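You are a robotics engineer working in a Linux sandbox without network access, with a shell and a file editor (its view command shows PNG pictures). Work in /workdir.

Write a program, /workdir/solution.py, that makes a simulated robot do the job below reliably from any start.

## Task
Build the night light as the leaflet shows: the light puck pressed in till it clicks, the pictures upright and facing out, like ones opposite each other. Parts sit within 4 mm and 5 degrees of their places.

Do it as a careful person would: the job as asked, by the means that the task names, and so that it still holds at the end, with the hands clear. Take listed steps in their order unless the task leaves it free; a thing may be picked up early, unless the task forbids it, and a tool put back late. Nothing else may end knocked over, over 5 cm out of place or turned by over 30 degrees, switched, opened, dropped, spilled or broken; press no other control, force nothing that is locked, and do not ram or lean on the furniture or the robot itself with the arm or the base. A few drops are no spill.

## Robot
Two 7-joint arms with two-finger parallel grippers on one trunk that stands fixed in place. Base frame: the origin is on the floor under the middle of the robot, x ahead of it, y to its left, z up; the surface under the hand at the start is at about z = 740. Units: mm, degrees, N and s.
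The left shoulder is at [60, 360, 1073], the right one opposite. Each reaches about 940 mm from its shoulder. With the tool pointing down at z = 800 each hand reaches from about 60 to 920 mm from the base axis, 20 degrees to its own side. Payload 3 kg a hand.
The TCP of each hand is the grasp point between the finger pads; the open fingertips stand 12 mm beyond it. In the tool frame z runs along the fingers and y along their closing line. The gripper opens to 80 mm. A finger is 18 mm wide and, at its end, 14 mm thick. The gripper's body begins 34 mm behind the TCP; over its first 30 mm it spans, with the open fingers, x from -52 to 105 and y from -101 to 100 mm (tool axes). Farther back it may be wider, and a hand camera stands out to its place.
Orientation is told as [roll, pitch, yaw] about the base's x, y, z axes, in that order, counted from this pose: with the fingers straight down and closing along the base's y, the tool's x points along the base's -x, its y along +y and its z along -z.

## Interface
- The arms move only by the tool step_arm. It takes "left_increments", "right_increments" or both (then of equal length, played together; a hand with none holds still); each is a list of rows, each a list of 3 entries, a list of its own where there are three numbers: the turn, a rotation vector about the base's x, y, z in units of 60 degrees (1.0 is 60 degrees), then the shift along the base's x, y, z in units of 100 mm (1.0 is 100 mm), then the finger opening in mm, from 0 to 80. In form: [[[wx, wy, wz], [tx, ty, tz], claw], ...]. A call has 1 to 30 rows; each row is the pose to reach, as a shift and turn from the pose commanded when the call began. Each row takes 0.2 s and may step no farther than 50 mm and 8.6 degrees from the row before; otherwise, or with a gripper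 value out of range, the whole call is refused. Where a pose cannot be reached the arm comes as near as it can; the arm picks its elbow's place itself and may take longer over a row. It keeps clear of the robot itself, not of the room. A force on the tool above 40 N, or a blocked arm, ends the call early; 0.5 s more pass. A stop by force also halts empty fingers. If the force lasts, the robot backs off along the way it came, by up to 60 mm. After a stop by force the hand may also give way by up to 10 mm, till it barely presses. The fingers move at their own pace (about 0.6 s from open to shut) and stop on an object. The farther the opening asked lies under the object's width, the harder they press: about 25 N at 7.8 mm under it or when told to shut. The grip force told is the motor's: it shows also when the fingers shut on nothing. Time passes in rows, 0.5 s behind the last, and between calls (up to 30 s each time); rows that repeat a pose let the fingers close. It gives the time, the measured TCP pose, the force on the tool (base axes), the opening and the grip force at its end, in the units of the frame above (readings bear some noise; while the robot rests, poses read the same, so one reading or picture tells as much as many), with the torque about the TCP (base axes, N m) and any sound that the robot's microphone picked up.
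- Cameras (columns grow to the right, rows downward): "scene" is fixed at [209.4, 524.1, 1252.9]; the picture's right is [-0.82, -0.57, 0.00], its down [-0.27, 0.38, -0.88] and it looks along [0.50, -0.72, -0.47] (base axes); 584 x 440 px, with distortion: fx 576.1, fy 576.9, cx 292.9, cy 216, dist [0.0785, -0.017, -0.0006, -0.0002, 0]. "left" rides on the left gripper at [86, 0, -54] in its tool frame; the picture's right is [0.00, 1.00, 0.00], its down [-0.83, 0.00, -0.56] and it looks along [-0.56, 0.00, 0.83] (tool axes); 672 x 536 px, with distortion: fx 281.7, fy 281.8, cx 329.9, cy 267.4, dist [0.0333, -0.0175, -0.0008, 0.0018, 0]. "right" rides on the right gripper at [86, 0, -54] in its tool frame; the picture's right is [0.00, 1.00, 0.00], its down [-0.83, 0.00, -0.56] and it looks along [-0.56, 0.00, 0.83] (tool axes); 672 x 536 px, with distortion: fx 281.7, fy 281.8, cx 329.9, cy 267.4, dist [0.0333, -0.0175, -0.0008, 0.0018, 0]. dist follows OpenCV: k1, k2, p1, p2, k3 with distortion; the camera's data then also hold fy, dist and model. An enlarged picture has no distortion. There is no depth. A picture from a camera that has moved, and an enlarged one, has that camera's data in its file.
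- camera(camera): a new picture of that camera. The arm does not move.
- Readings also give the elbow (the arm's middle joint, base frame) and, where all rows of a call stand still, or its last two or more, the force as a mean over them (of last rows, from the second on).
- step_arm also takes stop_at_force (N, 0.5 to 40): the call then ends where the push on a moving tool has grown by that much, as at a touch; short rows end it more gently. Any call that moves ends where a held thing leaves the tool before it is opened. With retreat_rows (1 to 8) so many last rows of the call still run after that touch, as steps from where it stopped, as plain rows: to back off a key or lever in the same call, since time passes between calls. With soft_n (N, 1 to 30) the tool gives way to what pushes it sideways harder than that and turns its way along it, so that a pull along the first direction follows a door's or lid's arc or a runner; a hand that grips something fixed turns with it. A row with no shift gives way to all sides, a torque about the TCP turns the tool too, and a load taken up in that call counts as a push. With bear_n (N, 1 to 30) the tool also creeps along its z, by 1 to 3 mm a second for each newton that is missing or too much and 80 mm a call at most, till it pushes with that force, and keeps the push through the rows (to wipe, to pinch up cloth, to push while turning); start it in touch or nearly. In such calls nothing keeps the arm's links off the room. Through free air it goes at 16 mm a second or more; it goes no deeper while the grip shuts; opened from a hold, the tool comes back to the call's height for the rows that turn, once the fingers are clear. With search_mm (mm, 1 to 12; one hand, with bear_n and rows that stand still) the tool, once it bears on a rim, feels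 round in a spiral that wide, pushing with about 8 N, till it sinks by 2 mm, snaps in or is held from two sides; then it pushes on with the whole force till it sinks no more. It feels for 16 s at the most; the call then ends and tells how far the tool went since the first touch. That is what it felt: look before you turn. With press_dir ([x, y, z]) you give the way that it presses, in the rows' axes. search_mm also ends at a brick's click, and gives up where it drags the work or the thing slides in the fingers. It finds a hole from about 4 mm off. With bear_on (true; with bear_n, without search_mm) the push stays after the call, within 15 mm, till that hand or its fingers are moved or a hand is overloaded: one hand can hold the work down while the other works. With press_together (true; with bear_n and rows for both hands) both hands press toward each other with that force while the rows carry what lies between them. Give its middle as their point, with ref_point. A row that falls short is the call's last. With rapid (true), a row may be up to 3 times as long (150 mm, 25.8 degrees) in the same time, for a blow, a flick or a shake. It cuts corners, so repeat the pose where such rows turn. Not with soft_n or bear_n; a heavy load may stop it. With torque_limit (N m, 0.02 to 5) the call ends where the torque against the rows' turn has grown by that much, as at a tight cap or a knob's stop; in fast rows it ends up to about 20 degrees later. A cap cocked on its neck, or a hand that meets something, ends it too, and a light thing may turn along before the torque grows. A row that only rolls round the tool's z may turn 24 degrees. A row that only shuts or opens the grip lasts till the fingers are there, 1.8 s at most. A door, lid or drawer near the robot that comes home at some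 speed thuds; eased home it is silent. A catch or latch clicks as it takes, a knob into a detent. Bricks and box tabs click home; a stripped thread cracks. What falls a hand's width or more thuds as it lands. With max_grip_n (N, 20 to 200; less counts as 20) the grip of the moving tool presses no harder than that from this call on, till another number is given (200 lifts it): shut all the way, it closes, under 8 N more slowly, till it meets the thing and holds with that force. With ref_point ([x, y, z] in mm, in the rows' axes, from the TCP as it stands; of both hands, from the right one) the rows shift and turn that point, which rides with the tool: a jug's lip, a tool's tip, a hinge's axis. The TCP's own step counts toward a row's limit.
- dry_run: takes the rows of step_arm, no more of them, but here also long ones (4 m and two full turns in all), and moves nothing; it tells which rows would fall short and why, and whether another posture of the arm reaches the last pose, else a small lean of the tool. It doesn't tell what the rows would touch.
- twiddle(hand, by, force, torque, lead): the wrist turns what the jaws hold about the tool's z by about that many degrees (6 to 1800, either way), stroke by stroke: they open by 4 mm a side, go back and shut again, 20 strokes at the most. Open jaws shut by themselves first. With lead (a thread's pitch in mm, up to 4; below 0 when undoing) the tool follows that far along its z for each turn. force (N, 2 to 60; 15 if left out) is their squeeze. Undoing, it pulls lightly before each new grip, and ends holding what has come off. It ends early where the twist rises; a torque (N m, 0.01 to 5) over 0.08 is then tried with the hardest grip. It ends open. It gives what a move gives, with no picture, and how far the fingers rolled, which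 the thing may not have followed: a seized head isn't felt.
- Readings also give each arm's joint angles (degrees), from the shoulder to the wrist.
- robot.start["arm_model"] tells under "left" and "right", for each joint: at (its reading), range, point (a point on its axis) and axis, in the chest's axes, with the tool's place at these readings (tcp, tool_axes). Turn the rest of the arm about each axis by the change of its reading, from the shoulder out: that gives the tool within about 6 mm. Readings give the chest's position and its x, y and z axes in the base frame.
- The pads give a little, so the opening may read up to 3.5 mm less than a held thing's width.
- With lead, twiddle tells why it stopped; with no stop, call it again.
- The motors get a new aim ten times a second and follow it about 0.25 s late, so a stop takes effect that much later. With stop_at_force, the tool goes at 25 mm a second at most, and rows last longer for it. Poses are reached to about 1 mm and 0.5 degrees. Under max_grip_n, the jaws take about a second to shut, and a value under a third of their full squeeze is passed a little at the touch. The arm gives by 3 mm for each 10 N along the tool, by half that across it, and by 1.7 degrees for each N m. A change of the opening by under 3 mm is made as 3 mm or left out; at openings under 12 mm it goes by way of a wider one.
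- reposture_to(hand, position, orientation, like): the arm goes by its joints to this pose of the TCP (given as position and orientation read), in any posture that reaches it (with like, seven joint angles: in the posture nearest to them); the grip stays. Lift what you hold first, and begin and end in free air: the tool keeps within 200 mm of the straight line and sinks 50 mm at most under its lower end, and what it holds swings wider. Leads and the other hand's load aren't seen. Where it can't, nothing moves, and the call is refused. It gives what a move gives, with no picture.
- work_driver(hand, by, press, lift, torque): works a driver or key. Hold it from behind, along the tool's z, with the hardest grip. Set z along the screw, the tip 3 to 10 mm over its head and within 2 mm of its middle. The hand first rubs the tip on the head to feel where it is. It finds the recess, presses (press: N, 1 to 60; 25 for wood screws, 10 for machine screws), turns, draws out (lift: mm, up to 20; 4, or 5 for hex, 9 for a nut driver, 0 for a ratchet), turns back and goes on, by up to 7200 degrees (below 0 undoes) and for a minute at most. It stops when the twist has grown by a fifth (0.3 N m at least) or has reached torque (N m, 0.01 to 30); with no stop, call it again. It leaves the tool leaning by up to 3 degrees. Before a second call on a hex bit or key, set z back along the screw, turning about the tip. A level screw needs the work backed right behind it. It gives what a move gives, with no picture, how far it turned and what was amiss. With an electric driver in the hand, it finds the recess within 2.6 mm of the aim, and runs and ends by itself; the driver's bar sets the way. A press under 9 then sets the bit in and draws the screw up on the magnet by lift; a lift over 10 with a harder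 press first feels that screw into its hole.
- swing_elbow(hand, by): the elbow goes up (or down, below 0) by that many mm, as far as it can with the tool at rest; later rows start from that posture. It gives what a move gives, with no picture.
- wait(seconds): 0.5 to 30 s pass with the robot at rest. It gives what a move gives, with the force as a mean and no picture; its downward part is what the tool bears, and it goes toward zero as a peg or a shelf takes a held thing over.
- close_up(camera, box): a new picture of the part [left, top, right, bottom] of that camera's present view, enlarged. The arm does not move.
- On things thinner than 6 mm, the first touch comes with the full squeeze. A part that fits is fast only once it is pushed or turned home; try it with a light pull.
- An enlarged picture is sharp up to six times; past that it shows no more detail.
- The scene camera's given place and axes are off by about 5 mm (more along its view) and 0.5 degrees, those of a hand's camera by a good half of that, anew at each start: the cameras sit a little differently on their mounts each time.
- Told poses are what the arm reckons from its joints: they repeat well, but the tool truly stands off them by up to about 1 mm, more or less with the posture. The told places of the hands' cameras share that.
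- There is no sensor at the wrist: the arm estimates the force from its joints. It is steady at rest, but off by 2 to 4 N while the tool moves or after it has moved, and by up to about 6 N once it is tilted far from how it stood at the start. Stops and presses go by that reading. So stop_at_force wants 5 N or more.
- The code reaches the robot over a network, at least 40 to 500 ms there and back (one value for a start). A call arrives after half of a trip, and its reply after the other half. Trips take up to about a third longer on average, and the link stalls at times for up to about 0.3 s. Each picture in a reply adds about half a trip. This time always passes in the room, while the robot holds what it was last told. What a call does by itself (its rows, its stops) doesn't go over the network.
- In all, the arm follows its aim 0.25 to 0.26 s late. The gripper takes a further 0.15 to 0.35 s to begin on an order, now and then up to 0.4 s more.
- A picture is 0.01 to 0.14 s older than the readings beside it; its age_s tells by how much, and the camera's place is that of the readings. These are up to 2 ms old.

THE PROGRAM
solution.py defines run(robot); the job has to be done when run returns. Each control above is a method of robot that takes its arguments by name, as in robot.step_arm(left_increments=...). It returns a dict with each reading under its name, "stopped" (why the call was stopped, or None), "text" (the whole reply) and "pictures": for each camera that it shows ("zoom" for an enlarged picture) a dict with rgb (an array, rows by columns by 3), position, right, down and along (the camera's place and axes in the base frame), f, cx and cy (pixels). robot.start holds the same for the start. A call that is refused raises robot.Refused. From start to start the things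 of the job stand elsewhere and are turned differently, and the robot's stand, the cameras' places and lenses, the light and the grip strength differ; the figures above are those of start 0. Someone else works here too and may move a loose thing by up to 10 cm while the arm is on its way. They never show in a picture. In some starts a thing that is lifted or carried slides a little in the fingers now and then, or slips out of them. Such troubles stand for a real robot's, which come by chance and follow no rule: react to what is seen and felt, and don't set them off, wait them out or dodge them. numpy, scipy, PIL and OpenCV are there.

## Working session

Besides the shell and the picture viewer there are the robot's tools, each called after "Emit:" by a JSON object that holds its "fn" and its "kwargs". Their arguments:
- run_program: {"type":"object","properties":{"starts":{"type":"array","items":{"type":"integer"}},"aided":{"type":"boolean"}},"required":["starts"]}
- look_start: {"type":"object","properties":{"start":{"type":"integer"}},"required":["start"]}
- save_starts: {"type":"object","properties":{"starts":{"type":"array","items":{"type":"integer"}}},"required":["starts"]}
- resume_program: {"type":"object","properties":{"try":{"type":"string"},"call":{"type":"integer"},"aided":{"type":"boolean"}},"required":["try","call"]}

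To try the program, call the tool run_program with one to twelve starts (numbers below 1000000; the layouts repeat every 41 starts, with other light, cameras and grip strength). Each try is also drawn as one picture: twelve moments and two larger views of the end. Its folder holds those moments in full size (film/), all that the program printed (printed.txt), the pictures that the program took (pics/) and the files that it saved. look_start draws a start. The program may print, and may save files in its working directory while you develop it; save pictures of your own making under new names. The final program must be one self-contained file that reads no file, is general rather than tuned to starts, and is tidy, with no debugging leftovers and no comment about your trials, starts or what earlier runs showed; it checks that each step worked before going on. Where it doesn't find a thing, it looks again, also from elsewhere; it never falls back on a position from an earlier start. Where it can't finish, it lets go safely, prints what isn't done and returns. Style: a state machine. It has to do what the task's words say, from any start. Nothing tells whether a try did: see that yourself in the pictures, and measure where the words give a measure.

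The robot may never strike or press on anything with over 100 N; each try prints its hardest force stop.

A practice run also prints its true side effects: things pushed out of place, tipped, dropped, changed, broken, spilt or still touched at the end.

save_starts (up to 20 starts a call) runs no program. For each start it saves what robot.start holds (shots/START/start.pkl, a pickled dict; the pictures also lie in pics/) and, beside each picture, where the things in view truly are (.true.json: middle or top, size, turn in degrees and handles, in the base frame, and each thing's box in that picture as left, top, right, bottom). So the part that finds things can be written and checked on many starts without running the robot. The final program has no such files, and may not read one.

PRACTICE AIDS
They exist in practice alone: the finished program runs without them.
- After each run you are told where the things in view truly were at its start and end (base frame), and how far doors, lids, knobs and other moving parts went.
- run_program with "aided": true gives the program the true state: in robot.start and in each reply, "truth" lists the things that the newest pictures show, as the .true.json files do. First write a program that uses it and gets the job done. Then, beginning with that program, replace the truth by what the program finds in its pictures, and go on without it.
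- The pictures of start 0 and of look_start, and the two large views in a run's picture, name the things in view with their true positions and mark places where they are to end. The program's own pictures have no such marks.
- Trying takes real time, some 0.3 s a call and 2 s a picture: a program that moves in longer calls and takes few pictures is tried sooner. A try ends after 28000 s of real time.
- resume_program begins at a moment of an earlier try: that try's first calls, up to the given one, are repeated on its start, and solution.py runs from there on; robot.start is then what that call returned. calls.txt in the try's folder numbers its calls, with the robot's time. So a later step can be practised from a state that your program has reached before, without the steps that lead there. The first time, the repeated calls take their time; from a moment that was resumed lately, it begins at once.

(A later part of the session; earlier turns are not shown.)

```bash
cd /workdir; cp dev/solution_v7_clean.py solution.py; cp -r src src_v8_wip; cat src_v7/10_geometry.py src_v7/20_shapes.py
```

```text
"""Builds the night light by its leaflet: puck, diffuser, four posts, four picture panels, roof.

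The hands' cameras find the things by colour, then closely by fitting the edges of their shapes. Each part is
measured again in the fingers, lowered into its seat by feel and looked at afterwards. Job is the state machine;
after any trouble it surveys the table anew.
"""

import collections
import dataclasses
import enum
import functools
import itertools
import math

import cv2
import numpy as np
from scipy import ndimage
from scipy.spatial import ConvexHull
from scipy.spatial.transform import Rotation

# ---------------------------------------------------------------------------
# Poses (4 x 4 matrices; millimetres and degrees)
# ---------------------------------------------------------------------------

UP = np.array([0.0, 0.0, 1.0])


def pose(position=(0, 0, 0), turn=(0, 0, 0)):
    """The pose with this position and rotation vector."""
    matrix = np.eye(4)
    matrix[:3, :3] = Rotation.from_rotvec(np.array(turn, float), degrees=True).as_matrix()
    matrix[:3, 3] = position
    return matrix


def upright(position, yaw=0.0):
    return pose(position, (0, 0, yaw))


def inverse(frame):
    return np.linalg.inv(frame)


def place(frame, points):
    return np.asarray(points, float) @ frame[:3, :3].T + frame[:3, 3]


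def shifted(frame, shift):
    """The frame moved along the robot's axes."""
    moved = frame.copy()
    moved[:3, 3] += shift
    return moved


def lifted(frame, height):
    return shifted(frame, (0, 0, height))


def turned(frame, point, turn):
    """The frame turned about this point, which like the turn is given in the robot's axes."""
    return pose(point, turn) @ shifted(frame, -point)


def turn_between(start, end):
    return Rotation.from_matrix(end[:3, :3] @ start[:3, :3].T).as_rotvec(degrees=True)


def distance(one, other):
    return float(np.linalg.norm(one[:3, 3] - other[:3, 3]))


def angle(one, other):
    return float(np.linalg.norm(turn_between(one, other)))


def between(start, end, share):
    frame = pose(turn=share * turn_between(start, end)) @ start
    frame[:3, 3] = start[:3, 3] + share * (end[:3, 3] - start[:3, 3])
    return frame


def bearing(vector):
    return math.degrees(math.atan2(vector[1], vector[0]))


def yaw_of(frame):
    return bearing(frame[:3, 0])


def wrap(degrees, period=360.0):
    return (degrees + period / 2) % period - period / 2


def unit(vectors):
    return vectors / np.maximum(np.linalg.norm(vectors, axis=-1, keepdims=True), 1e-9)


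FINGERS_DOWN = pose(turn=(0, 180, 0))


def tool_pose(position, yaw=0.0, pitch=0.0):
    """Fingers down. At yaw 0 the camera is on the robot's side; pitch above 0 raises it."""
    return upright(position, yaw) @ pose(turn=(0, pitch, 0)) @ FINGERS_DOWN


def tool_yaw(tool):
    return wrap(bearing(tool[:3, 1]) - 90)


def slant_of(tool, axis=UP):
    return math.degrees(math.acos(np.clip(-tool[:3, 2] @ axis, -1, 1)))

# ---------------------------------------------------------------------------
# Shapes: unions of convex solids, for fitting to pictures and for clearance
# ---------------------------------------------------------------------------

def box(x, y, z):
    """Corners of a box; each argument is a range, or a half width about zero."""
    spans = [span if np.ndim(span) else (-span, span) for span in (x, y, z)]
    return np.array(list(itertools.product(*spans)), float)


def ring(radius, z, count=36):
    turns = np.arange(count) * 2 * np.pi / count
    return np.column_stack([radius * np.cos(turns), radius * np.sin(turns), np.full(count, z)])


def lathe(*profile):
    return np.vstack([ring(radius, z) for radius, z in profile])


def square(x, y, half, z):
    return np.array([(x + i * half, y + j * half, z) for i, j in ((1, 1), (-1, 1), (-1, -1), (1, -1))])


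def rims(*loops):
    """Marks round openings in a top face."""
    return [(a, b, UP) for loop in loops for a, b in zip(loop, np.roll(loop, 1, axis=0))]


def grooves(half, length):
    """Marks along a groove in each side of a square bar."""
    mouths = [np.array([(half, y, 0), (half, y, length), (1, 0, 0)]) for y in (-2, 2)]
    return [place(upright((0, 0, 0), yaw), mouth) for yaw in range(0, 360, 90) for mouth in mouths]


class Shape:
    """Convex solids given by their corners, and marks: lines on their faces, each as two ends and a normal."""

    def __init__(self, *solids, marks=(), colour=None, pitch=1.5):
        self.colour = colour
        self.solids = solids
        self.corners = np.vstack(solids)
        self.middle = (self.corners.min(axis=0) + self.corners.max(axis=0)) / 2
        self.planes = []
        lines = []
        for corners in solids:
            hull = ConvexHull(corners)
            self.planes.append(np.unique(hull.equations.round(5), axis=0))
            normals = hull.equations[:, :3]
            for face, k in itertools.product(range(len(normals)), range(3)):
                other = hull.neighbors[face, k]
                if face < other and normals[face] @ normals[other] < 0.99999:
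                    ends = corners[np.delete(hull.simplices[face], k)]
                    lines.append((*ends, normals[face], normals[other], normals[face] @ normals[other] < 0.8))
        lines += [(a, b, normal, normal, True) for a, b, normal in marks]
        samples = []
        for a, b, first, second, sharp in lines:
            count = max(1, int(np.linalg.norm(b - a) / pitch))
            samples += [(a + (b - a) * (k + 0.5) / count, unit(b - a), first, second, sharp) for k in range(count)]
        self.points, self.along, self.first, self.second, self.sharp = map(np.array, zip(*samples))
        self.skin = self.points[np.unique((self.points / 5).round(), axis=0, return_index=True)[1]]

    def hides(self, eye, points, margin):
        """Which points the shape, grown by the margin, hides from the eye (all in its own frame)."""
        hidden = np.zeros(len(points), bool)
        for planes in self.planes:
            outside = planes[:, :3] @ eye + planes[:, 3] - margin
            rate = (points - eye) @ planes[:, :3].T
            rate[np.abs(rate) < 1e-9] = 1e-9
            crossing = -outside / rate
            enter = np.where(rate < 0, crossing, 0).max(axis=1)
            leave = np.where(rate > 0, crossing, 1).min(axis=1)
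            hidden |= np.maximum(enter, 0) < np.minimum(leave, 1)
        return hidden

    def gap(self, points):
        """How far the points (in its own frame) stay outside the shape, at the least."""
        return min((points @ planes[:, :3].T + planes[:, 3]).max(axis=1).min() for planes in self.planes)


def tray(half_x, half_y, rack):
    walls = [box(side * np.array([half_x - 5, half_x]), half_y, (0, TRAY_RIM)) for side in (1, -1)]
    walls += [box(half_x, side * np.array([half_y - 5, half_y]), (0, TRAY_RIM)) for side in (1, -1)]
    return Shape(rack, *walls, pitch=5.0)


TABLE_Z = 740.0
TRAY_FLOOR, TRAY_RIM, POST_RACK_TOP = 4.0, 12.0, 18.0
BASE_TOP, RECESS_DEPTH, HOLE_OFFSET = 20.0, 6.0, 44.0
POST_LENGTH, TENON_LENGTH = 85.0, 13.0
PANEL_HEIGHT = 83.0
PUCK_TOP = 18.0
HOLES = HOLE_OFFSET * np.array([(1, -1), (1, 1), (-1, -1), (-1, 1)])

# A part's frame is at the middle of its foot, z up; a post's foot is its shoulder.
# A panel's picture looks along its -x. A tray's x points away from the robot.
BASE = Shape(box(56, 56, (0, BASE_TOP)), colour="brown", pitch=1.2,
             marks=rims(ring(20.6, BASE_TOP, 72), *[square(x, y, 4.6, BASE_TOP) for x, y in HOLES]))
PUCK = Shape(lathe((19, 0), (20, 1), (20, 17), (19, PUCK_TOP)), lathe((6.5, 10), (6.5, 31), (4.5, 34)), colour="white")
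DIFFUSER = Shape(lathe((14, 0), (14, 28)), lathe((13.5, 14), (15, 28), (12, 40), (5, 52), (0.3, 56)), colour="yellow")
POST = Shape(np.vstack([box(8, 8, (0, POST_LENGTH - 1.5)), square(0, 0, 7, POST_LENGTH)]),
             np.vstack([box(4, 4, (1.5 - TENON_LENGTH, 5)), square(0, 0, 3, -TENON_LENGTH)]),
             marks=grooves(8, POST_LENGTH - 1.5), colour="black", pitch=1.0)
PANEL = Shape(box(1.5, 39, (0, PANEL_HEIGHT)), colour="pastel", pitch=1.0)
ROOF = Shape(np.vstack([box(56.5, 56.5, (0, 10)), square(0, 0, 12, 27)]),
             lathe((7, 32), (10.5, 35), (10.5, 47.5), (8, 49)), colour="brown")
BEIGE_TRAY = tray(100, 95, box((43, 67), 81, (0, POST_RACK_TOP)))
GREEN_TRAY = tray(100, 120, box(80, (19, 113), (0, 22)))


def posts_at(*spots):
    return Shape(*[POST.solids[0] + (x, y, 0) for x, y in spots], colour="black", pitch=1.0)


GATE = posts_at((0, HOLE_OFFSET), (0, -HOLE_OFFSET))
CORNER_POSTS = posts_at(*HOLES)

POST_SLOTS = [upright((55, y, POST_RACK_TOP)) for y in (-66, -22, 22, 66)]
PANEL_SLOTS = [upright((x, 66, TRAY_FLOOR)) for x in (-69, -23, 23, 69)]


@functools.lru_cache(maxsize=None)
def gripper_shape(opening):
    """The gripper's body and fingers, in the tool frame."""
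    solids = [box(21, 101, (-105, -34))]
    for side in (1, -1):
        inner = opening / 2
        solids.append(box(9, side * (inner + np.array([0, 14.3])), (-5.5, 12)))
        solids.append(np.vstack([box(9, side * (inner + np.array([8, 15.5])), (-6, -5.5)),
                                 box(11, side * (inner + np.array([10.5, 27])), (-34, -22))]))
    return Shape(*solids, pitch=6.0)


@functools.lru_cache(maxsize=None)
def finger_pads(opening):
    pads = [np.vstack([box(half, side * (opening / 2 + np.array([0, 9.5])), (-5.2, tip))
                       for half, tip in ((8.7, 9), (7.7, 11), (5.7, 12))]) for side in (1, -1)]
    return Shape(*pads, colour="black", pitch=0.7)


CAMERA_AND_WRIST = Shape(box((68, 105), 14, (-72, -35)), box((-55, -20), 26, (-95, -50)), box(46, 46, (-220, -105)),
                         np.vstack([box((70, 75), 7, (-68, -56)), box((20, 25), 7, (-100, -84))]), pitch=6.0)
```

```bash
cd /workdir; cat src_v7/30_vision.py src_v7/40_finding.py
```

```text
# ---------------------------------------------------------------------------
# Pictures and the fitting of shapes to them
# ---------------------------------------------------------------------------

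def ramp(values, low, high):
    return np.clip((values - low) / (high - low), 0, 1)


def likeness(colour, rgb):
    """From 0 to 1: how much white-balanced pixels (1 is the table's brightness) have this colour."""
    red, green, blue = np.moveaxis(rgb + 0.03, -1, 0)
    r, b, light = np.log(red / green), np.log(blue / green), rgb.mean(axis=-1)
    if colour == "brown":
        return ramp(r, 0.06, 0.13) * ramp(r + 0.7 * b, 0.0, 0.06) * ramp(b, 0.04, 0.0) * ramp(light, 0.1, 0.2)
    if colour == "beige":
        return ramp(-b, 0.03, 0.07) * ramp(r + 0.7 * b, 0.07, 0.02) * ramp(r, -0.03, 0.0) * ramp(b, -0.8, -0.6)
    if colour == "yellow":
        return ramp(-b, 0.45, 0.7) * ramp(r, -0.05, 0.02) * ramp(r + 0.45 * b, 0.1, 0.0)
    if colour == "white":
        return ramp(b, -0.11, -0.05) * ramp(light, 0.5, 0.8)
    if colour == "green":
        return ramp(-r, 0.06, 0.16) * ramp(-b, 0.02, 0.1)
    if colour == "pink":
        return ramp(r, 0.06, 0.14) * ramp(b, 0.0, 0.05)
    if colour == "blue":
        return ramp(-r, 0.06, 0.16) * ramp(b, 0.02, 0.08)
    if colour == "glare":
        return likeness("white", rgb) * ramp(r, -0.2, -0.1) * ramp(light, 1.2, 1.45)
    if colour == "pastel":
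        return np.maximum(likeness("pink", rgb), likeness("blue", rgb))
    if colour == "grey":
        return ramp(np.hypot(r, b), 0.22, 0.14)
    if colour == "black":
        return ramp(light, 0.62, 0.42) * ramp(np.abs(r), 0.35, 0.25)
    return np.ones(rgb.shape[:-1])


class View:
    """A picture with its camera's pose. Screens are (shape, frame, margin) of what may hide other things."""

    def __init__(self, picture, frame, white=1.0, hands=()):
        self.rgb = picture["rgb"].astype(np.float32) / np.float32(white)
        self.frame = frame
        self.focal = np.array([picture["f"], picture.get("fy", picture["f"])])
        self.centre = np.array([picture["cx"], picture["cy"]])
        self.distortion = np.array(picture.get("dist", np.zeros(5)), float)
        self.hands = list(hands)

    def project(self, points):
        local = place(inverse(self.frame), points)
        flat = local[..., :2] / np.maximum(local[..., 2:], 1.0)
        k1, k2, p1, p2, k3 = self.distortion
        x, y = flat[..., 0], flat[..., 1]
        rr = np.minimum(x * x + y * y, 2.6)
        radial = 1 + rr * (k1 + rr * (k2 + rr * k3))
        bent = np.stack([x * radial + 2 * p1 * x * y + p2 * (rr + 2 * x * x),
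                         y * radial + 2 * p2 * x * y + p1 * (rr + 2 * y * y)], axis=-1)
        return bent * self.focal + self.centre

    def contains(self, pixels, border=3):
        size = np.array(self.rgb.shape[1::-1])
        return ((pixels > border) & (pixels < size - 1 - border)).all(axis=-1)

    def sample(self, pixels):
        pixels = pixels.astype(np.float32)
        return cv2.remap(self.rgb, pixels[..., 0], pixels[..., 1], cv2.INTER_LINEAR, borderMode=cv2.BORDER_REPLICATE)

    def sees(self, points, screens=()):
        seen = self.contains(self.project(points))
        for shape, frame, margin in (*self.hands, *screens):
            into = inverse(frame)
            seen[seen] = ~shape.hides(place(into, self.frame[:3, 3]), place(into, points[seen]), margin)
        return seen

    def covered(self, screens):
        """The pixels on and just round which these things show."""
        mask = np.zeros(self.rgb.shape[:2], np.uint8)
        for shape, frame, _ in screens:
            for solid in shape.solids:
                cv2.fillConvexPoly(mask, cv2.convexHull(self.project(place(frame, solid)).astype(np.int32)), 1)
        return ndimage.maximum_filter(mask, 7) > 0


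class Edges:
    """The edges of a shape that one view shows, and how strongly the picture changes across each."""

    def __init__(self, view, shape, frame, reach, screens=()):
        eye = view.frame[:3, 3]
        to_eye = place(inverse(frame), eye) - shape.points
        first, second = (shape.first * to_eye).sum(axis=1) > 0, (shape.second * to_eye).sum(axis=1) > 0
        keep = np.flatnonzero((first != second) | (first & second & shape.sharp))
        keep = keep[view.sees(place(frame, shape.points[keep]), [(shape, frame, -0.05), *screens])]
        self.count = len(keep)
        if not self.count:
            return
        self.outline = (first != second)[keep]
        self.points = place(frame, shape.points[keep])
        pixels = view.project(self.points)
        slope = np.stack([view.project(self.points + 0.1 * axis) - pixels for axis in np.eye(3)], axis=-1) / 0.1
        along = np.einsum("nij,nj->ni", slope, shape.along[keep] @ frame[:3, :3].T)
        self.scale = float(np.median(view.focal[0] / ((self.points - eye) @ view.frame[:3, 2])))
        self.weight = np.minimum(np.linalg.norm(along, axis=1) / self.scale, 1.0)
        along = unit(along)
        across = along[:, ::-1] * (1, -1)
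        outward = np.einsum("nij,nj->ni", slope, (shape.first + shape.second)[keep] @ frame[:3, :3].T)
        across *= np.where((across * outward).sum(axis=1) < 0, -1, 1)[:, None]
        self.gradient = np.einsum("ni,nij->nj", across, slope)

        self.steps = np.arange(-int(reach * self.scale) - 5, int(reach * self.scale) + 6)
        line = pixels[:, None] + self.steps[:, None] * across[:, None]
        colours = np.mean([view.sample(line + k * along[:, None]) for k in (-2, -1, 0, 1, 2)], axis=0)
        self.change = np.linalg.norm(ndimage.gaussian_filter1d(colours, 1.0, axis=1, order=1), axis=2)
        self.response = np.tanh(self.change / (0.012 + 0.04 * colours.mean(axis=2))) ** 2
        if shape.colour:
            like = np.pad(likeness(shape.colour, colours), ((0, 0), (3, 3)), mode="edge")
            leaving = like[:, :-6] * (1 - like[:, 6:])
            self.response *= np.where(self.outline[:, None], 0.4 + 0.6 * leaving, 0.5)
        self.pixels, self.across = pixels, across

    def motion(self, frame):
        """Pixels that each edge moves across itself per mm and per degree, along and about the frame's axes."""
        turning = np.radians(np.cross(self.points - frame[:3, 3], self.gradient))
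        return np.hstack([self.gradient @ frame[:3, :3], turning @ frame[:3, :3]])

    def votes(self, offsets, blur):
        response = ndimage.gaussian_filter1d(self.response, max(blur * self.scale, 0.5), axis=1)
        columns = np.clip(np.rint(offsets).astype(int) - self.steps[0], 0, len(self.steps) - 1)
        return self.weight @ np.take_along_axis(response, columns, axis=1)

    def nearest(self, spread):
        """For each edge the offset, in pixels, of the likeliest edge of the picture, and its strength."""
        change = self.change
        peak = (change[:, 1:-1] >= change[:, :-2]) & (change[:, 1:-1] > change[:, 2:])
        closeness = np.exp(-0.5 * (self.steps[1:-1] / max(spread * self.scale, 1.2)) ** 2)
        merit = peak * self.response[:, 1:-1] * change[:, 1:-1] ** 0.3 * closeness
        rows, best = np.arange(self.count), merit.argmax(axis=1) + 1
        before, top, after = (change[rows, best + k] for k in (-1, 0, 1))
        offset = self.steps[best] + 0.5 * (before - after) / np.minimum(before - 2 * top + after, -1e-9)
        return offset, self.response[rows, best] * (merit.max(axis=1) > 1e-3)


def edges_in(views, shape, frame, reach, screens):
    found = [Edges(view, shape, frame, reach, screens) for view in views]
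    return [edges for edges in found if edges.count > 8]


def search(views, shape, frame, spans, pivot=np.eye(4), screens=(), steps=17):
    """The best pose on a grid; spans are its half widths along and about the axes of the pivot, set in the shape."""
    spans = np.array(spans, float)
    axes = frame @ pivot
    grid = np.array(list(itertools.product(*[np.linspace(-s, s, steps) if s else [0.0] for s in spans])))
    radius = np.linalg.norm(shape.corners - pivot[:3, 3], axis=1).max()
    reach = np.linalg.norm(spans[:3]) + radius * math.radians(np.linalg.norm(spans[3:]))
    total = np.zeros(len(grid))
    for edges in edges_in(views, shape, frame, reach, screens):
        total += edges.votes(edges.motion(axes) @ grid.T, spans[:3].max() / steps)
    best = grid[total.argmax()] if total.any() else np.zeros(6)
    return axes @ pose(best[:3], best[3:]) @ inverse(pivot)


def refine(views, shape, frame, doubt, pivot=np.eye(4), screens=(), spreads=(1.0, 0.6, 0.4, 0.3)):
    """Least squares on the edges. The doubt tells how far the pose may be off, along and about the pivot's axes.

    Returns the pose and its support: the share of its edges that the pictures confirm.
    """
    stiffness = 1 / np.maximum(doubt, 1e-4) ** 2
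    moved, support = np.zeros(6), 0.0
    for spread in spreads:
        axes = frame @ pivot
        found = edges_in(views, shape, frame, 3 * spread, screens)
        if not found:
            return frame, 0.0
        rows = np.vstack([edges.motion(axes) for edges in found])
        offsets, strengths = np.hstack([edges.nearest(spread) for edges in found])
        lengths = np.concatenate([edges.weight for edges in found])
        slack = np.concatenate([np.full(edges.count, max(0.8 * spread * edges.scale, 0.8)) for edges in found])
        step = np.zeros(6)
        for _ in range(8):
            misfit = (offsets - rows @ step) / slack
            trust = np.minimum(2 * strengths, 1) * lengths / (1 + misfit ** 2) ** 2 / slack ** 2
            weighted = rows.T * trust
            step = np.linalg.solve(weighted @ rows + np.diag(stiffness), weighted @ offsets - stiffness * moved)
        moved += step
        frame = axes @ pose(step[:3], step[3:]) @ inverse(pivot)
        votes = lengths * np.where(np.concatenate([edges.outline for edges in found]), 1, 0.4)
        support = float(np.average((strengths > 0.12) & (np.abs(misfit) < 2), weights=votes))
    return frame, support


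def fit(views, shape, frame, spans, doubt, pivot=np.eye(4), screens=()):
    return refine(views, shape, search(views, shape, frame, spans, pivot, screens), doubt, pivot, screens)


def clearly_best(fits):
    """The first of these (pose, support) pairs, unless the pictures clearly prefer another."""
    best = max(fits, key=lambda found: found[1])
    return best if best[1] > fits[0][1] + 0.04 else fits[0]
# ---------------------------------------------------------------------------
# Finding things on a chart: the table seen from straight above
# ---------------------------------------------------------------------------

def table_white(picture):
    """The colour of the grey table, which fills most of a picture taken from above."""
    rgb = picture["rgb"][60:330:3, ::3].reshape(-1, 3) + 1.0
    tints = np.log(rgb[:, [0, 2]] / rgb[:, 1:2])
    usable = (rgb.mean(axis=1) > 50) & (rgb.max(axis=1) < 230)
    tint = np.array([0.0, -0.06])
    for width in (0.15, 0.08, 0.05, 0.04):
        gaps = np.where(usable, np.linalg.norm(tints - tint, axis=1), 9.0)
        chosen = gaps <= max(width, np.percentile(gaps, 2))
        tint = np.median(tints[chosen], axis=0)
    return np.median(rgb[chosen, 1]) * np.exp([tint[0], 0.0, tint[1]])


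class Chart:
    """How much the views show of one colour on a level plane: from -1 to 1, and 0 where it is unseen."""

    STEP = 2.5
    X, Y = np.meshgrid(np.arange(300, 1100, STEP), np.arange(-700, 600, STEP), indexing="ij")

    def __init__(self, views, height, colour):
        points = np.stack([self.X, self.Y, np.full(self.X.shape, TABLE_Z + height)], axis=-1)
        total, weights = np.zeros(self.X.shape), np.full(self.X.shape, 1e-6)
        for view in views:
            steepness = unit(view.frame[:3, 3] - points)[..., 2]
            weight = view.sees(points.reshape(-1, 3)).reshape(self.X.shape) * steepness ** 8
            rgb = cv2.GaussianBlur(view.sample(view.project(points)), (3, 3), 0.6)
            total += weight * (2 * likeness(colour, rgb) - 1)
            weights += weight
        self.values = (total / weights).astype(np.float32)

    def best(self, half, band, yaws=(0,), allowed=True):
        """Where an outline (a rectangle's half sides, or a radius) has the colour just inside and not just outside."""
        size = int((np.linalg.norm(half) + band) / self.STEP) + 1
        x, y = np.mgrid[-size:size + 1, -size:size + 1] * self.STEP
        found = []
        for yaw in yaws:
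            local = place(upright((0, 0, 0), -yaw), np.stack([x, y, 0 * x], axis=-1))[..., :2]
            out = (np.abs(local) - half).max(axis=-1) if np.ndim(half) else np.hypot(x, y) - half
            inside, outside = (out < 0) & (out > -band), (out > 0) & (out < band)
            kernel = 0.5 * (inside / inside.sum() - outside / outside.sum())
            scores = np.where(allowed, cv2.filter2D(self.values, -1, kernel, borderType=cv2.BORDER_CONSTANT), -1)
            cell = scores.argmax()
            found.append((float(scores.flat[cell]), self.X.flat[cell], self.Y.flat[cell], yaw))
        score, x, y, yaw = max(found)
        return upright((x, y, TABLE_Z), yaw), score

    @classmethod
    def within(cls, frame, half_x, half_y):
        local = place(inverse(frame), np.stack([cls.X, cls.Y, 0 * cls.X], axis=-1))
        return (np.abs(local[..., 0]) < half_x) & (np.abs(local[..., 1]) < half_y)


def evidence(view, colour, twins, others):
    """For each pixel: 1 where it shows the colour, -2 where it plainly shows what lies under things, 0 where unsure.

    Twins (of that colour) and others are the screens of the known parts.
    """
    rgb = cv2.GaussianBlur(view.rgb, (0, 0), 0.8)
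    slope = ndimage.gaussian_gradient_magnitude(np.log(rgb.mean(axis=2) + 0.1), 0.8)
    rough = ramp(ndimage.maximum_filter(slope, 5), 0.012, 0.03)
    like = likeness(colour, rgb)
    if colour == "pastel":
        like = np.maximum(like, likeness("glare", rgb))
    if colour == "black":
        like = rough * np.maximum(like, 0.85 * likeness("grey", rgb) * ramp(rgb.mean(axis=2), 1.5, 1.2))
    table = likeness("grey", rgb) * (1 - rough)
    ground = np.max([table, *[likeness(each, rgb) for each in ("green", "brown", "beige")]], axis=0)
    return (like - 2 * ground * (1 - like) * ~view.covered(others)) * ~view.covered(twins)


class Cloud:
    """How much the views agree that one colour fills each cell of a block above the table: from -1 to 1."""

    STEP, HALF, HEIGHT = 3.0, 210.0, 135.0

    def __init__(self, views, middle, colour, twins, others):
        self.corner = np.array([middle[0] - self.HALF, middle[1] - self.HALF, TABLE_Z])
        size = (np.array([2 * self.HALF, 2 * self.HALF, self.HEIGHT]) / self.STEP).astype(int)
        points = self.corner + self.STEP * np.indices(size).reshape(3, -1).T
        total = np.zeros(len(points))
        for view in views:
            votes = evidence(view, colour, twins, others)
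            total += view.sees(points) * ndimage.map_coordinates(votes, view.project(points).T[::-1], order=1)
        self.values = ndimage.gaussian_filter(np.maximum(total / len(views), -1).reshape(size), 0.5)

    def best(self, shape, radius):
        """The pose, in any attitude and this near the middle, that puts the shape best inside the colour; its score."""
        dice = np.random.default_rng(0)
        body = dice.permutation(shape.skin - shape.middle)[:80]
        body -= np.clip(body / 4, -2, 2)
        near = np.hypot(*(self.STEP * np.indices(self.values.shape)[:2] - self.HALF)) < radius
        cells = np.unravel_index(np.argsort(-self.values * near, axis=None)[:2000], self.values.shape)
        middles = self.corner + self.STEP * dice.choice(np.column_stack(cells), 12000)
        turns = Rotation.from_quat(dice.normal(size=(len(middles), 4)))
        for spread in np.geomspace(10, 0.5, 16):
            points = np.einsum("nij,kj->nki", turns.as_matrix(), body) + middles[:, None]
            places = (points - self.corner) / self.STEP
            scores = ndimage.map_coordinates(self.values, places.T, order=1, cval=-1).mean(axis=0)
            best = np.argsort(-scores)[:200]
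            frame = pose(middles[best[0]], turns[best[0]].as_rotvec(degrees=True)) @ pose(-shape.middle)
            shakes = spread * dice.normal(size=(2, 15 * len(best), 3))
            shakes[:, :len(best)] = 0
            middles = middles[np.tile(best, 15)] + shakes[0] / 2
            turns = Rotation.from_rotvec(shakes[1], degrees=True) * turns[np.tile(best, 15)]
        return frame, float(scores.max())
```

```bash
cd /workdir; cat src_v7/50_hand.py
```

```text
# ---------------------------------------------------------------------------
# One arm with its gripper and camera
# ---------------------------------------------------------------------------

class Trouble(Exception):
    """A step did not go as it should."""


class Hand:
    ROW_TURN, ROWS_PER_CALL = 7.5, 20
    GIVE = 0.35     # how far the arm yields to a newton
    FLANGE, WRIST_OFFSET, ARM_LENGTH = 207.0, 88.0, 719.0

    def __init__(self, robot, side):
        self.robot, self.side = robot, side
        self.sign = 1 if side == "left" else -1
        self.shoulder = np.array([60.0, 360.0 * self.sign, 1073.0])
        self.rest = tool_pose((420, 400 * self.sign, 1060))
        self.roll_range = robot.start["arm_model"][side]["range"][6]
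        self.sounds = ""
        self.read(robot.start)
        self.claw = 80.0
        self.load = None
        picture = robot.start["pictures"][side]
        told = pose(picture["position"])
        axes = np.column_stack([picture[axis] for axis in ("right", "down", "along")])
        told[:3, :3] = Rotation.from_matrix(axes).as_matrix()
        self.mount = inverse(self.tool) @ told
        self.lens = View(picture, self.mount)
        self.white = None
        self.dazzled = False    # its camera is too overexposed to show the parts

    def read(self, reply):
        turn = Rotation.from_euler("xyz", reply[self.side + "_orientation"], degrees=True)
        self.tool = pose(reply[self.side + "_position"], turn.as_rotvec(degrees=True)) @ FINGERS_DOWN
        self.aim = self.tool
        self.opening = reply[self.side + "_opening"]
        self.twisted = abs(reply[self.side + "_joint angles"][4]) > 100
        self.sounds += reply.get("heard") or ""

    @property
    def resting(self):
        return distance(self.tool, self.rest) < 20

    def shapes(self, tool=None, opening=None):
        tool = self.tool if tool is None else tool
        return [(gripper_shape(round(self.opening if opening is None else opening)), tool), (CAMERA_AND_WRIST, tool)]

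    def unwrapped_yaw(self, tool):
        middle = self.sign * np.mean(self.roll_range) + bearing(tool[:3, 3] - self.shoulder)
        return middle + wrap(tool_yaw(tool) - middle)

    def stretch(self, tool):
        """How far the wrist is from the shoulder at this pose."""
        x, y, z = place(inverse(tool), self.shoulder)
        return math.hypot(math.hypot(x, y) - self.WRIST_OFFSET, z + self.FLANGE)

    def reaches(self, tool, spare=10.0):
        """Whether the arm is long enough for the pose, and its last joint turns far enough."""
        roll = self.sign * (self.unwrapped_yaw(tool) - bearing(tool[:3, 3] - self.shoulder))
        roll_left = min(roll - self.roll_range[0], self.roll_range[1] - roll)
        return self.stretch(tool) < self.ARM_LENGTH - spare and roll_left > 7 + spare / 2

    def works_at(self, tool, spare=2.0):
        """Whether the hand reaches the pose, and can come down to it from above."""
        return self.reaches(tool, spare) and self.reaches(lifted(tool, 120), spare)

    def awkwardness(self, tool, axis=UP):
        """Grows as the fingers leave this axis and as the hand turns from its easiest heading."""
        return 20 * slant_of(tool, axis) + abs(wrap(tool_yaw(tool) - (-20 if self.side == "left" else 60)))

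    def aimed(self, point, span, yaw, pitch):
        """The tool pose, turned like this, from which the camera looks at the point from so far away."""
        tool = tool_pose((0, 0, 0), yaw, pitch)
        return shifted(tool, point - place(tool @ self.mount, (0, 0, span)))

    def path(self, goal, pace):
        """Poses on the straight line to the goal, turning the way that the last joint allows."""
        first, last = self.unwrapped_yaw(self.aim), self.unwrapped_yaw(goal)
        start = self.aim.copy()
        start[:3, :3] = (pose(turn=(0, 0, last - first)) @ self.aim)[:3, :3]
        turning = math.hypot(last - first, angle(start, goal)) + 0.2 * min(abs(last - first), angle(start, goal))
        count = math.ceil(max(distance(start, goal) / pace, turning / self.ROW_TURN, 1))
        poses = []
        for share in np.arange(1, count + 1) / count:
            frame = between(start, goal, share)
            frame[:3, :3] = pose(turn=(0, 0, (first - last) * (1 - share)))[:3, :3] @ frame[:3, :3]
            poses.append(frame)
        return poses

    def rows(self, poses):
        rows = [[(turn_between(self.aim, frame) / 60).tolist(), ((frame - self.aim)[:3, 3] / 100).tolist(), self.claw]
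                for frame in poses]
        return {self.side + "_increments": rows}

    def gets_to(self, tool):
        """Whether the joints allow a steeply slanted pose, which only the robot can tell."""
        if slant_of(tool) < 30:
            return True
        poses = self.path(lifted(tool, 120), 40)[::-3][::-1] + [tool]
        return "would fall short" not in self.robot.dry_run(**self.rows(poses))["text"]

    def send(self, poses, **options):
        """Plays the poses in one call; returns whether it ended early."""
        reply = self.robot.step_arm(**self.rows(poses), **options)
        self.read(reply)
        stopped = bool(reply["stopped"]) or "out of reach" in reply["text"]
        if not stopped and distance(self.tool, poses[-1]) > 2:
            self.aim = poses[-1]
        if self.load is not None and self.opening < self.load - max(1.5, 0.25 * self.load):
            self.load = None
            raise Trouble(f"the {self.side} hand lost its part")
        return stopped

    def try_move(self, goal, pace=40.0, **options):
        """Goes straight to the goal; returns False where something stopped the hand."""
        for _ in range(12):
            poses = self.path(goal, pace)
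            if self.send(poses[:self.ROWS_PER_CALL], **options):
                return False
            if len(poses) <= self.ROWS_PER_CALL:
                return True
        return False

    def move(self, goal, pace=40.0):
        if not self.try_move(goal, pace):
            self.send([self.tool] * 4)
            raise Trouble(f"the {self.side} hand was stopped on its way")
        if distance(self.tool, goal) > 15 or angle(self.tool, goal) > 6:
            raise Trouble(f"the {self.side} hand fell short")

    def cross_to(self, goal):
        """Moves through free air; where turning on the way would overstretch the arm, it turns at the nearer end."""
        if max(map(self.stretch, self.path(goal, 40))) > self.ARM_LENGTH:
            near, far = sorted((self.tool, goal), key=lambda end: math.dist(end[:3, 3], self.shoulder))
            self.move(shifted(far, (near - far)[:3, 3]))
        self.move(goal)

    def unwind(self):
        """Takes an arm whose wrist has turned over back to its rest, by its joints."""
        self.try_move(lifted(self.tool, 60), 20)
        self.read(self.robot.reposture_to(hand=self.side, position=self.rest[:3, 3].tolist(), orientation=[0, 0, 0],
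                                          like=list(self.robot.start[self.side + "_joint angles"])))

    def settle(self, goal, pace=40.0):
        """Moves, then takes out what the arm's readings say is left."""
        self.move(goal, pace)
        for _ in range(3):
            if distance(self.tool, goal) < 0.8 and angle(self.tool, goal) < 0.5:
                break
            self.send([goal, goal])

    def feel(self, goal, force, pace):
        """Moves until the push has grown by this force; returns whether it got all the way."""
        return self.try_move(goal, pace, stop_at_force=force) and distance(self.tool, goal) < self.GIVE * force

    def rise_to(self, height, pace=40.0):
        if self.tool[2, 3] < height - 2:
            self.move(lifted(self.tool, height - self.tool[2, 3]), pace)

    def open(self, claw):
        self.load, self.claw = None, float(claw)
        if abs(self.opening - claw) > 1.5:
            self.send([self.tool] * 3)

    def grip(self, force):
        self.claw = 0.0
        self.send([self.tool] * 5, max_grip_n=force)

    def calibrate(self):
        """Takes the white from the table and the camera's true place from the finger pads that it sees."""
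        picture = self.robot.camera(camera=self.side)["pictures"][self.side]
        if (picture["rgb"].min(axis=2) > 245).mean() > 0.4:
            self.white, self.dazzled = 255.0, True
            return
        white = table_white(picture)
        view = View(picture, self.mount, white)
        pads, along_view = finger_pads(self.opening), self.mount.copy()
        frame = search([view], pads, np.eye(4), (7, 7, 12, 0, 0, 0), along_view, steps=21)
        frame, support = refine([view], pads, frame, (5, 5, 5, 0, 0, 1), along_view)
        if support > 0.6:
            self.mount = self.lens.frame = inverse(frame) @ self.mount
            self.white = white

    def look(self, points=None, others=()):
        """A view from the hand's camera, enlarged to these points if any are given."""
        if points is None:
            picture = self.robot.camera(camera=self.side)["pictures"][self.side]
        else:
            size = np.array(self.lens.rgb.shape[1::-1], float)
            pixels = np.clip(self.lens.project(place(inverse(self.tool), points)), 0, size)
            low, high = pixels.min(axis=0), pixels.max(axis=0)
            half = size / 2 * np.clip(((high - low) / size).max(), 1 / 6, 1)
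            middle = np.clip((low + high) / 2, half, size - half)
            window = [int(value) for value in (*(middle - half), *(middle + half))]
            picture = self.robot.close_up(camera=self.side, box=window)["pictures"]["zoom"]
        hands = [(gripper_shape(round(self.opening)), self.tool, 0.4)] + [(*solid, 3.0) for solid in others]
        return View(picture, self.tool @ self.mount, self.white, hands)
```

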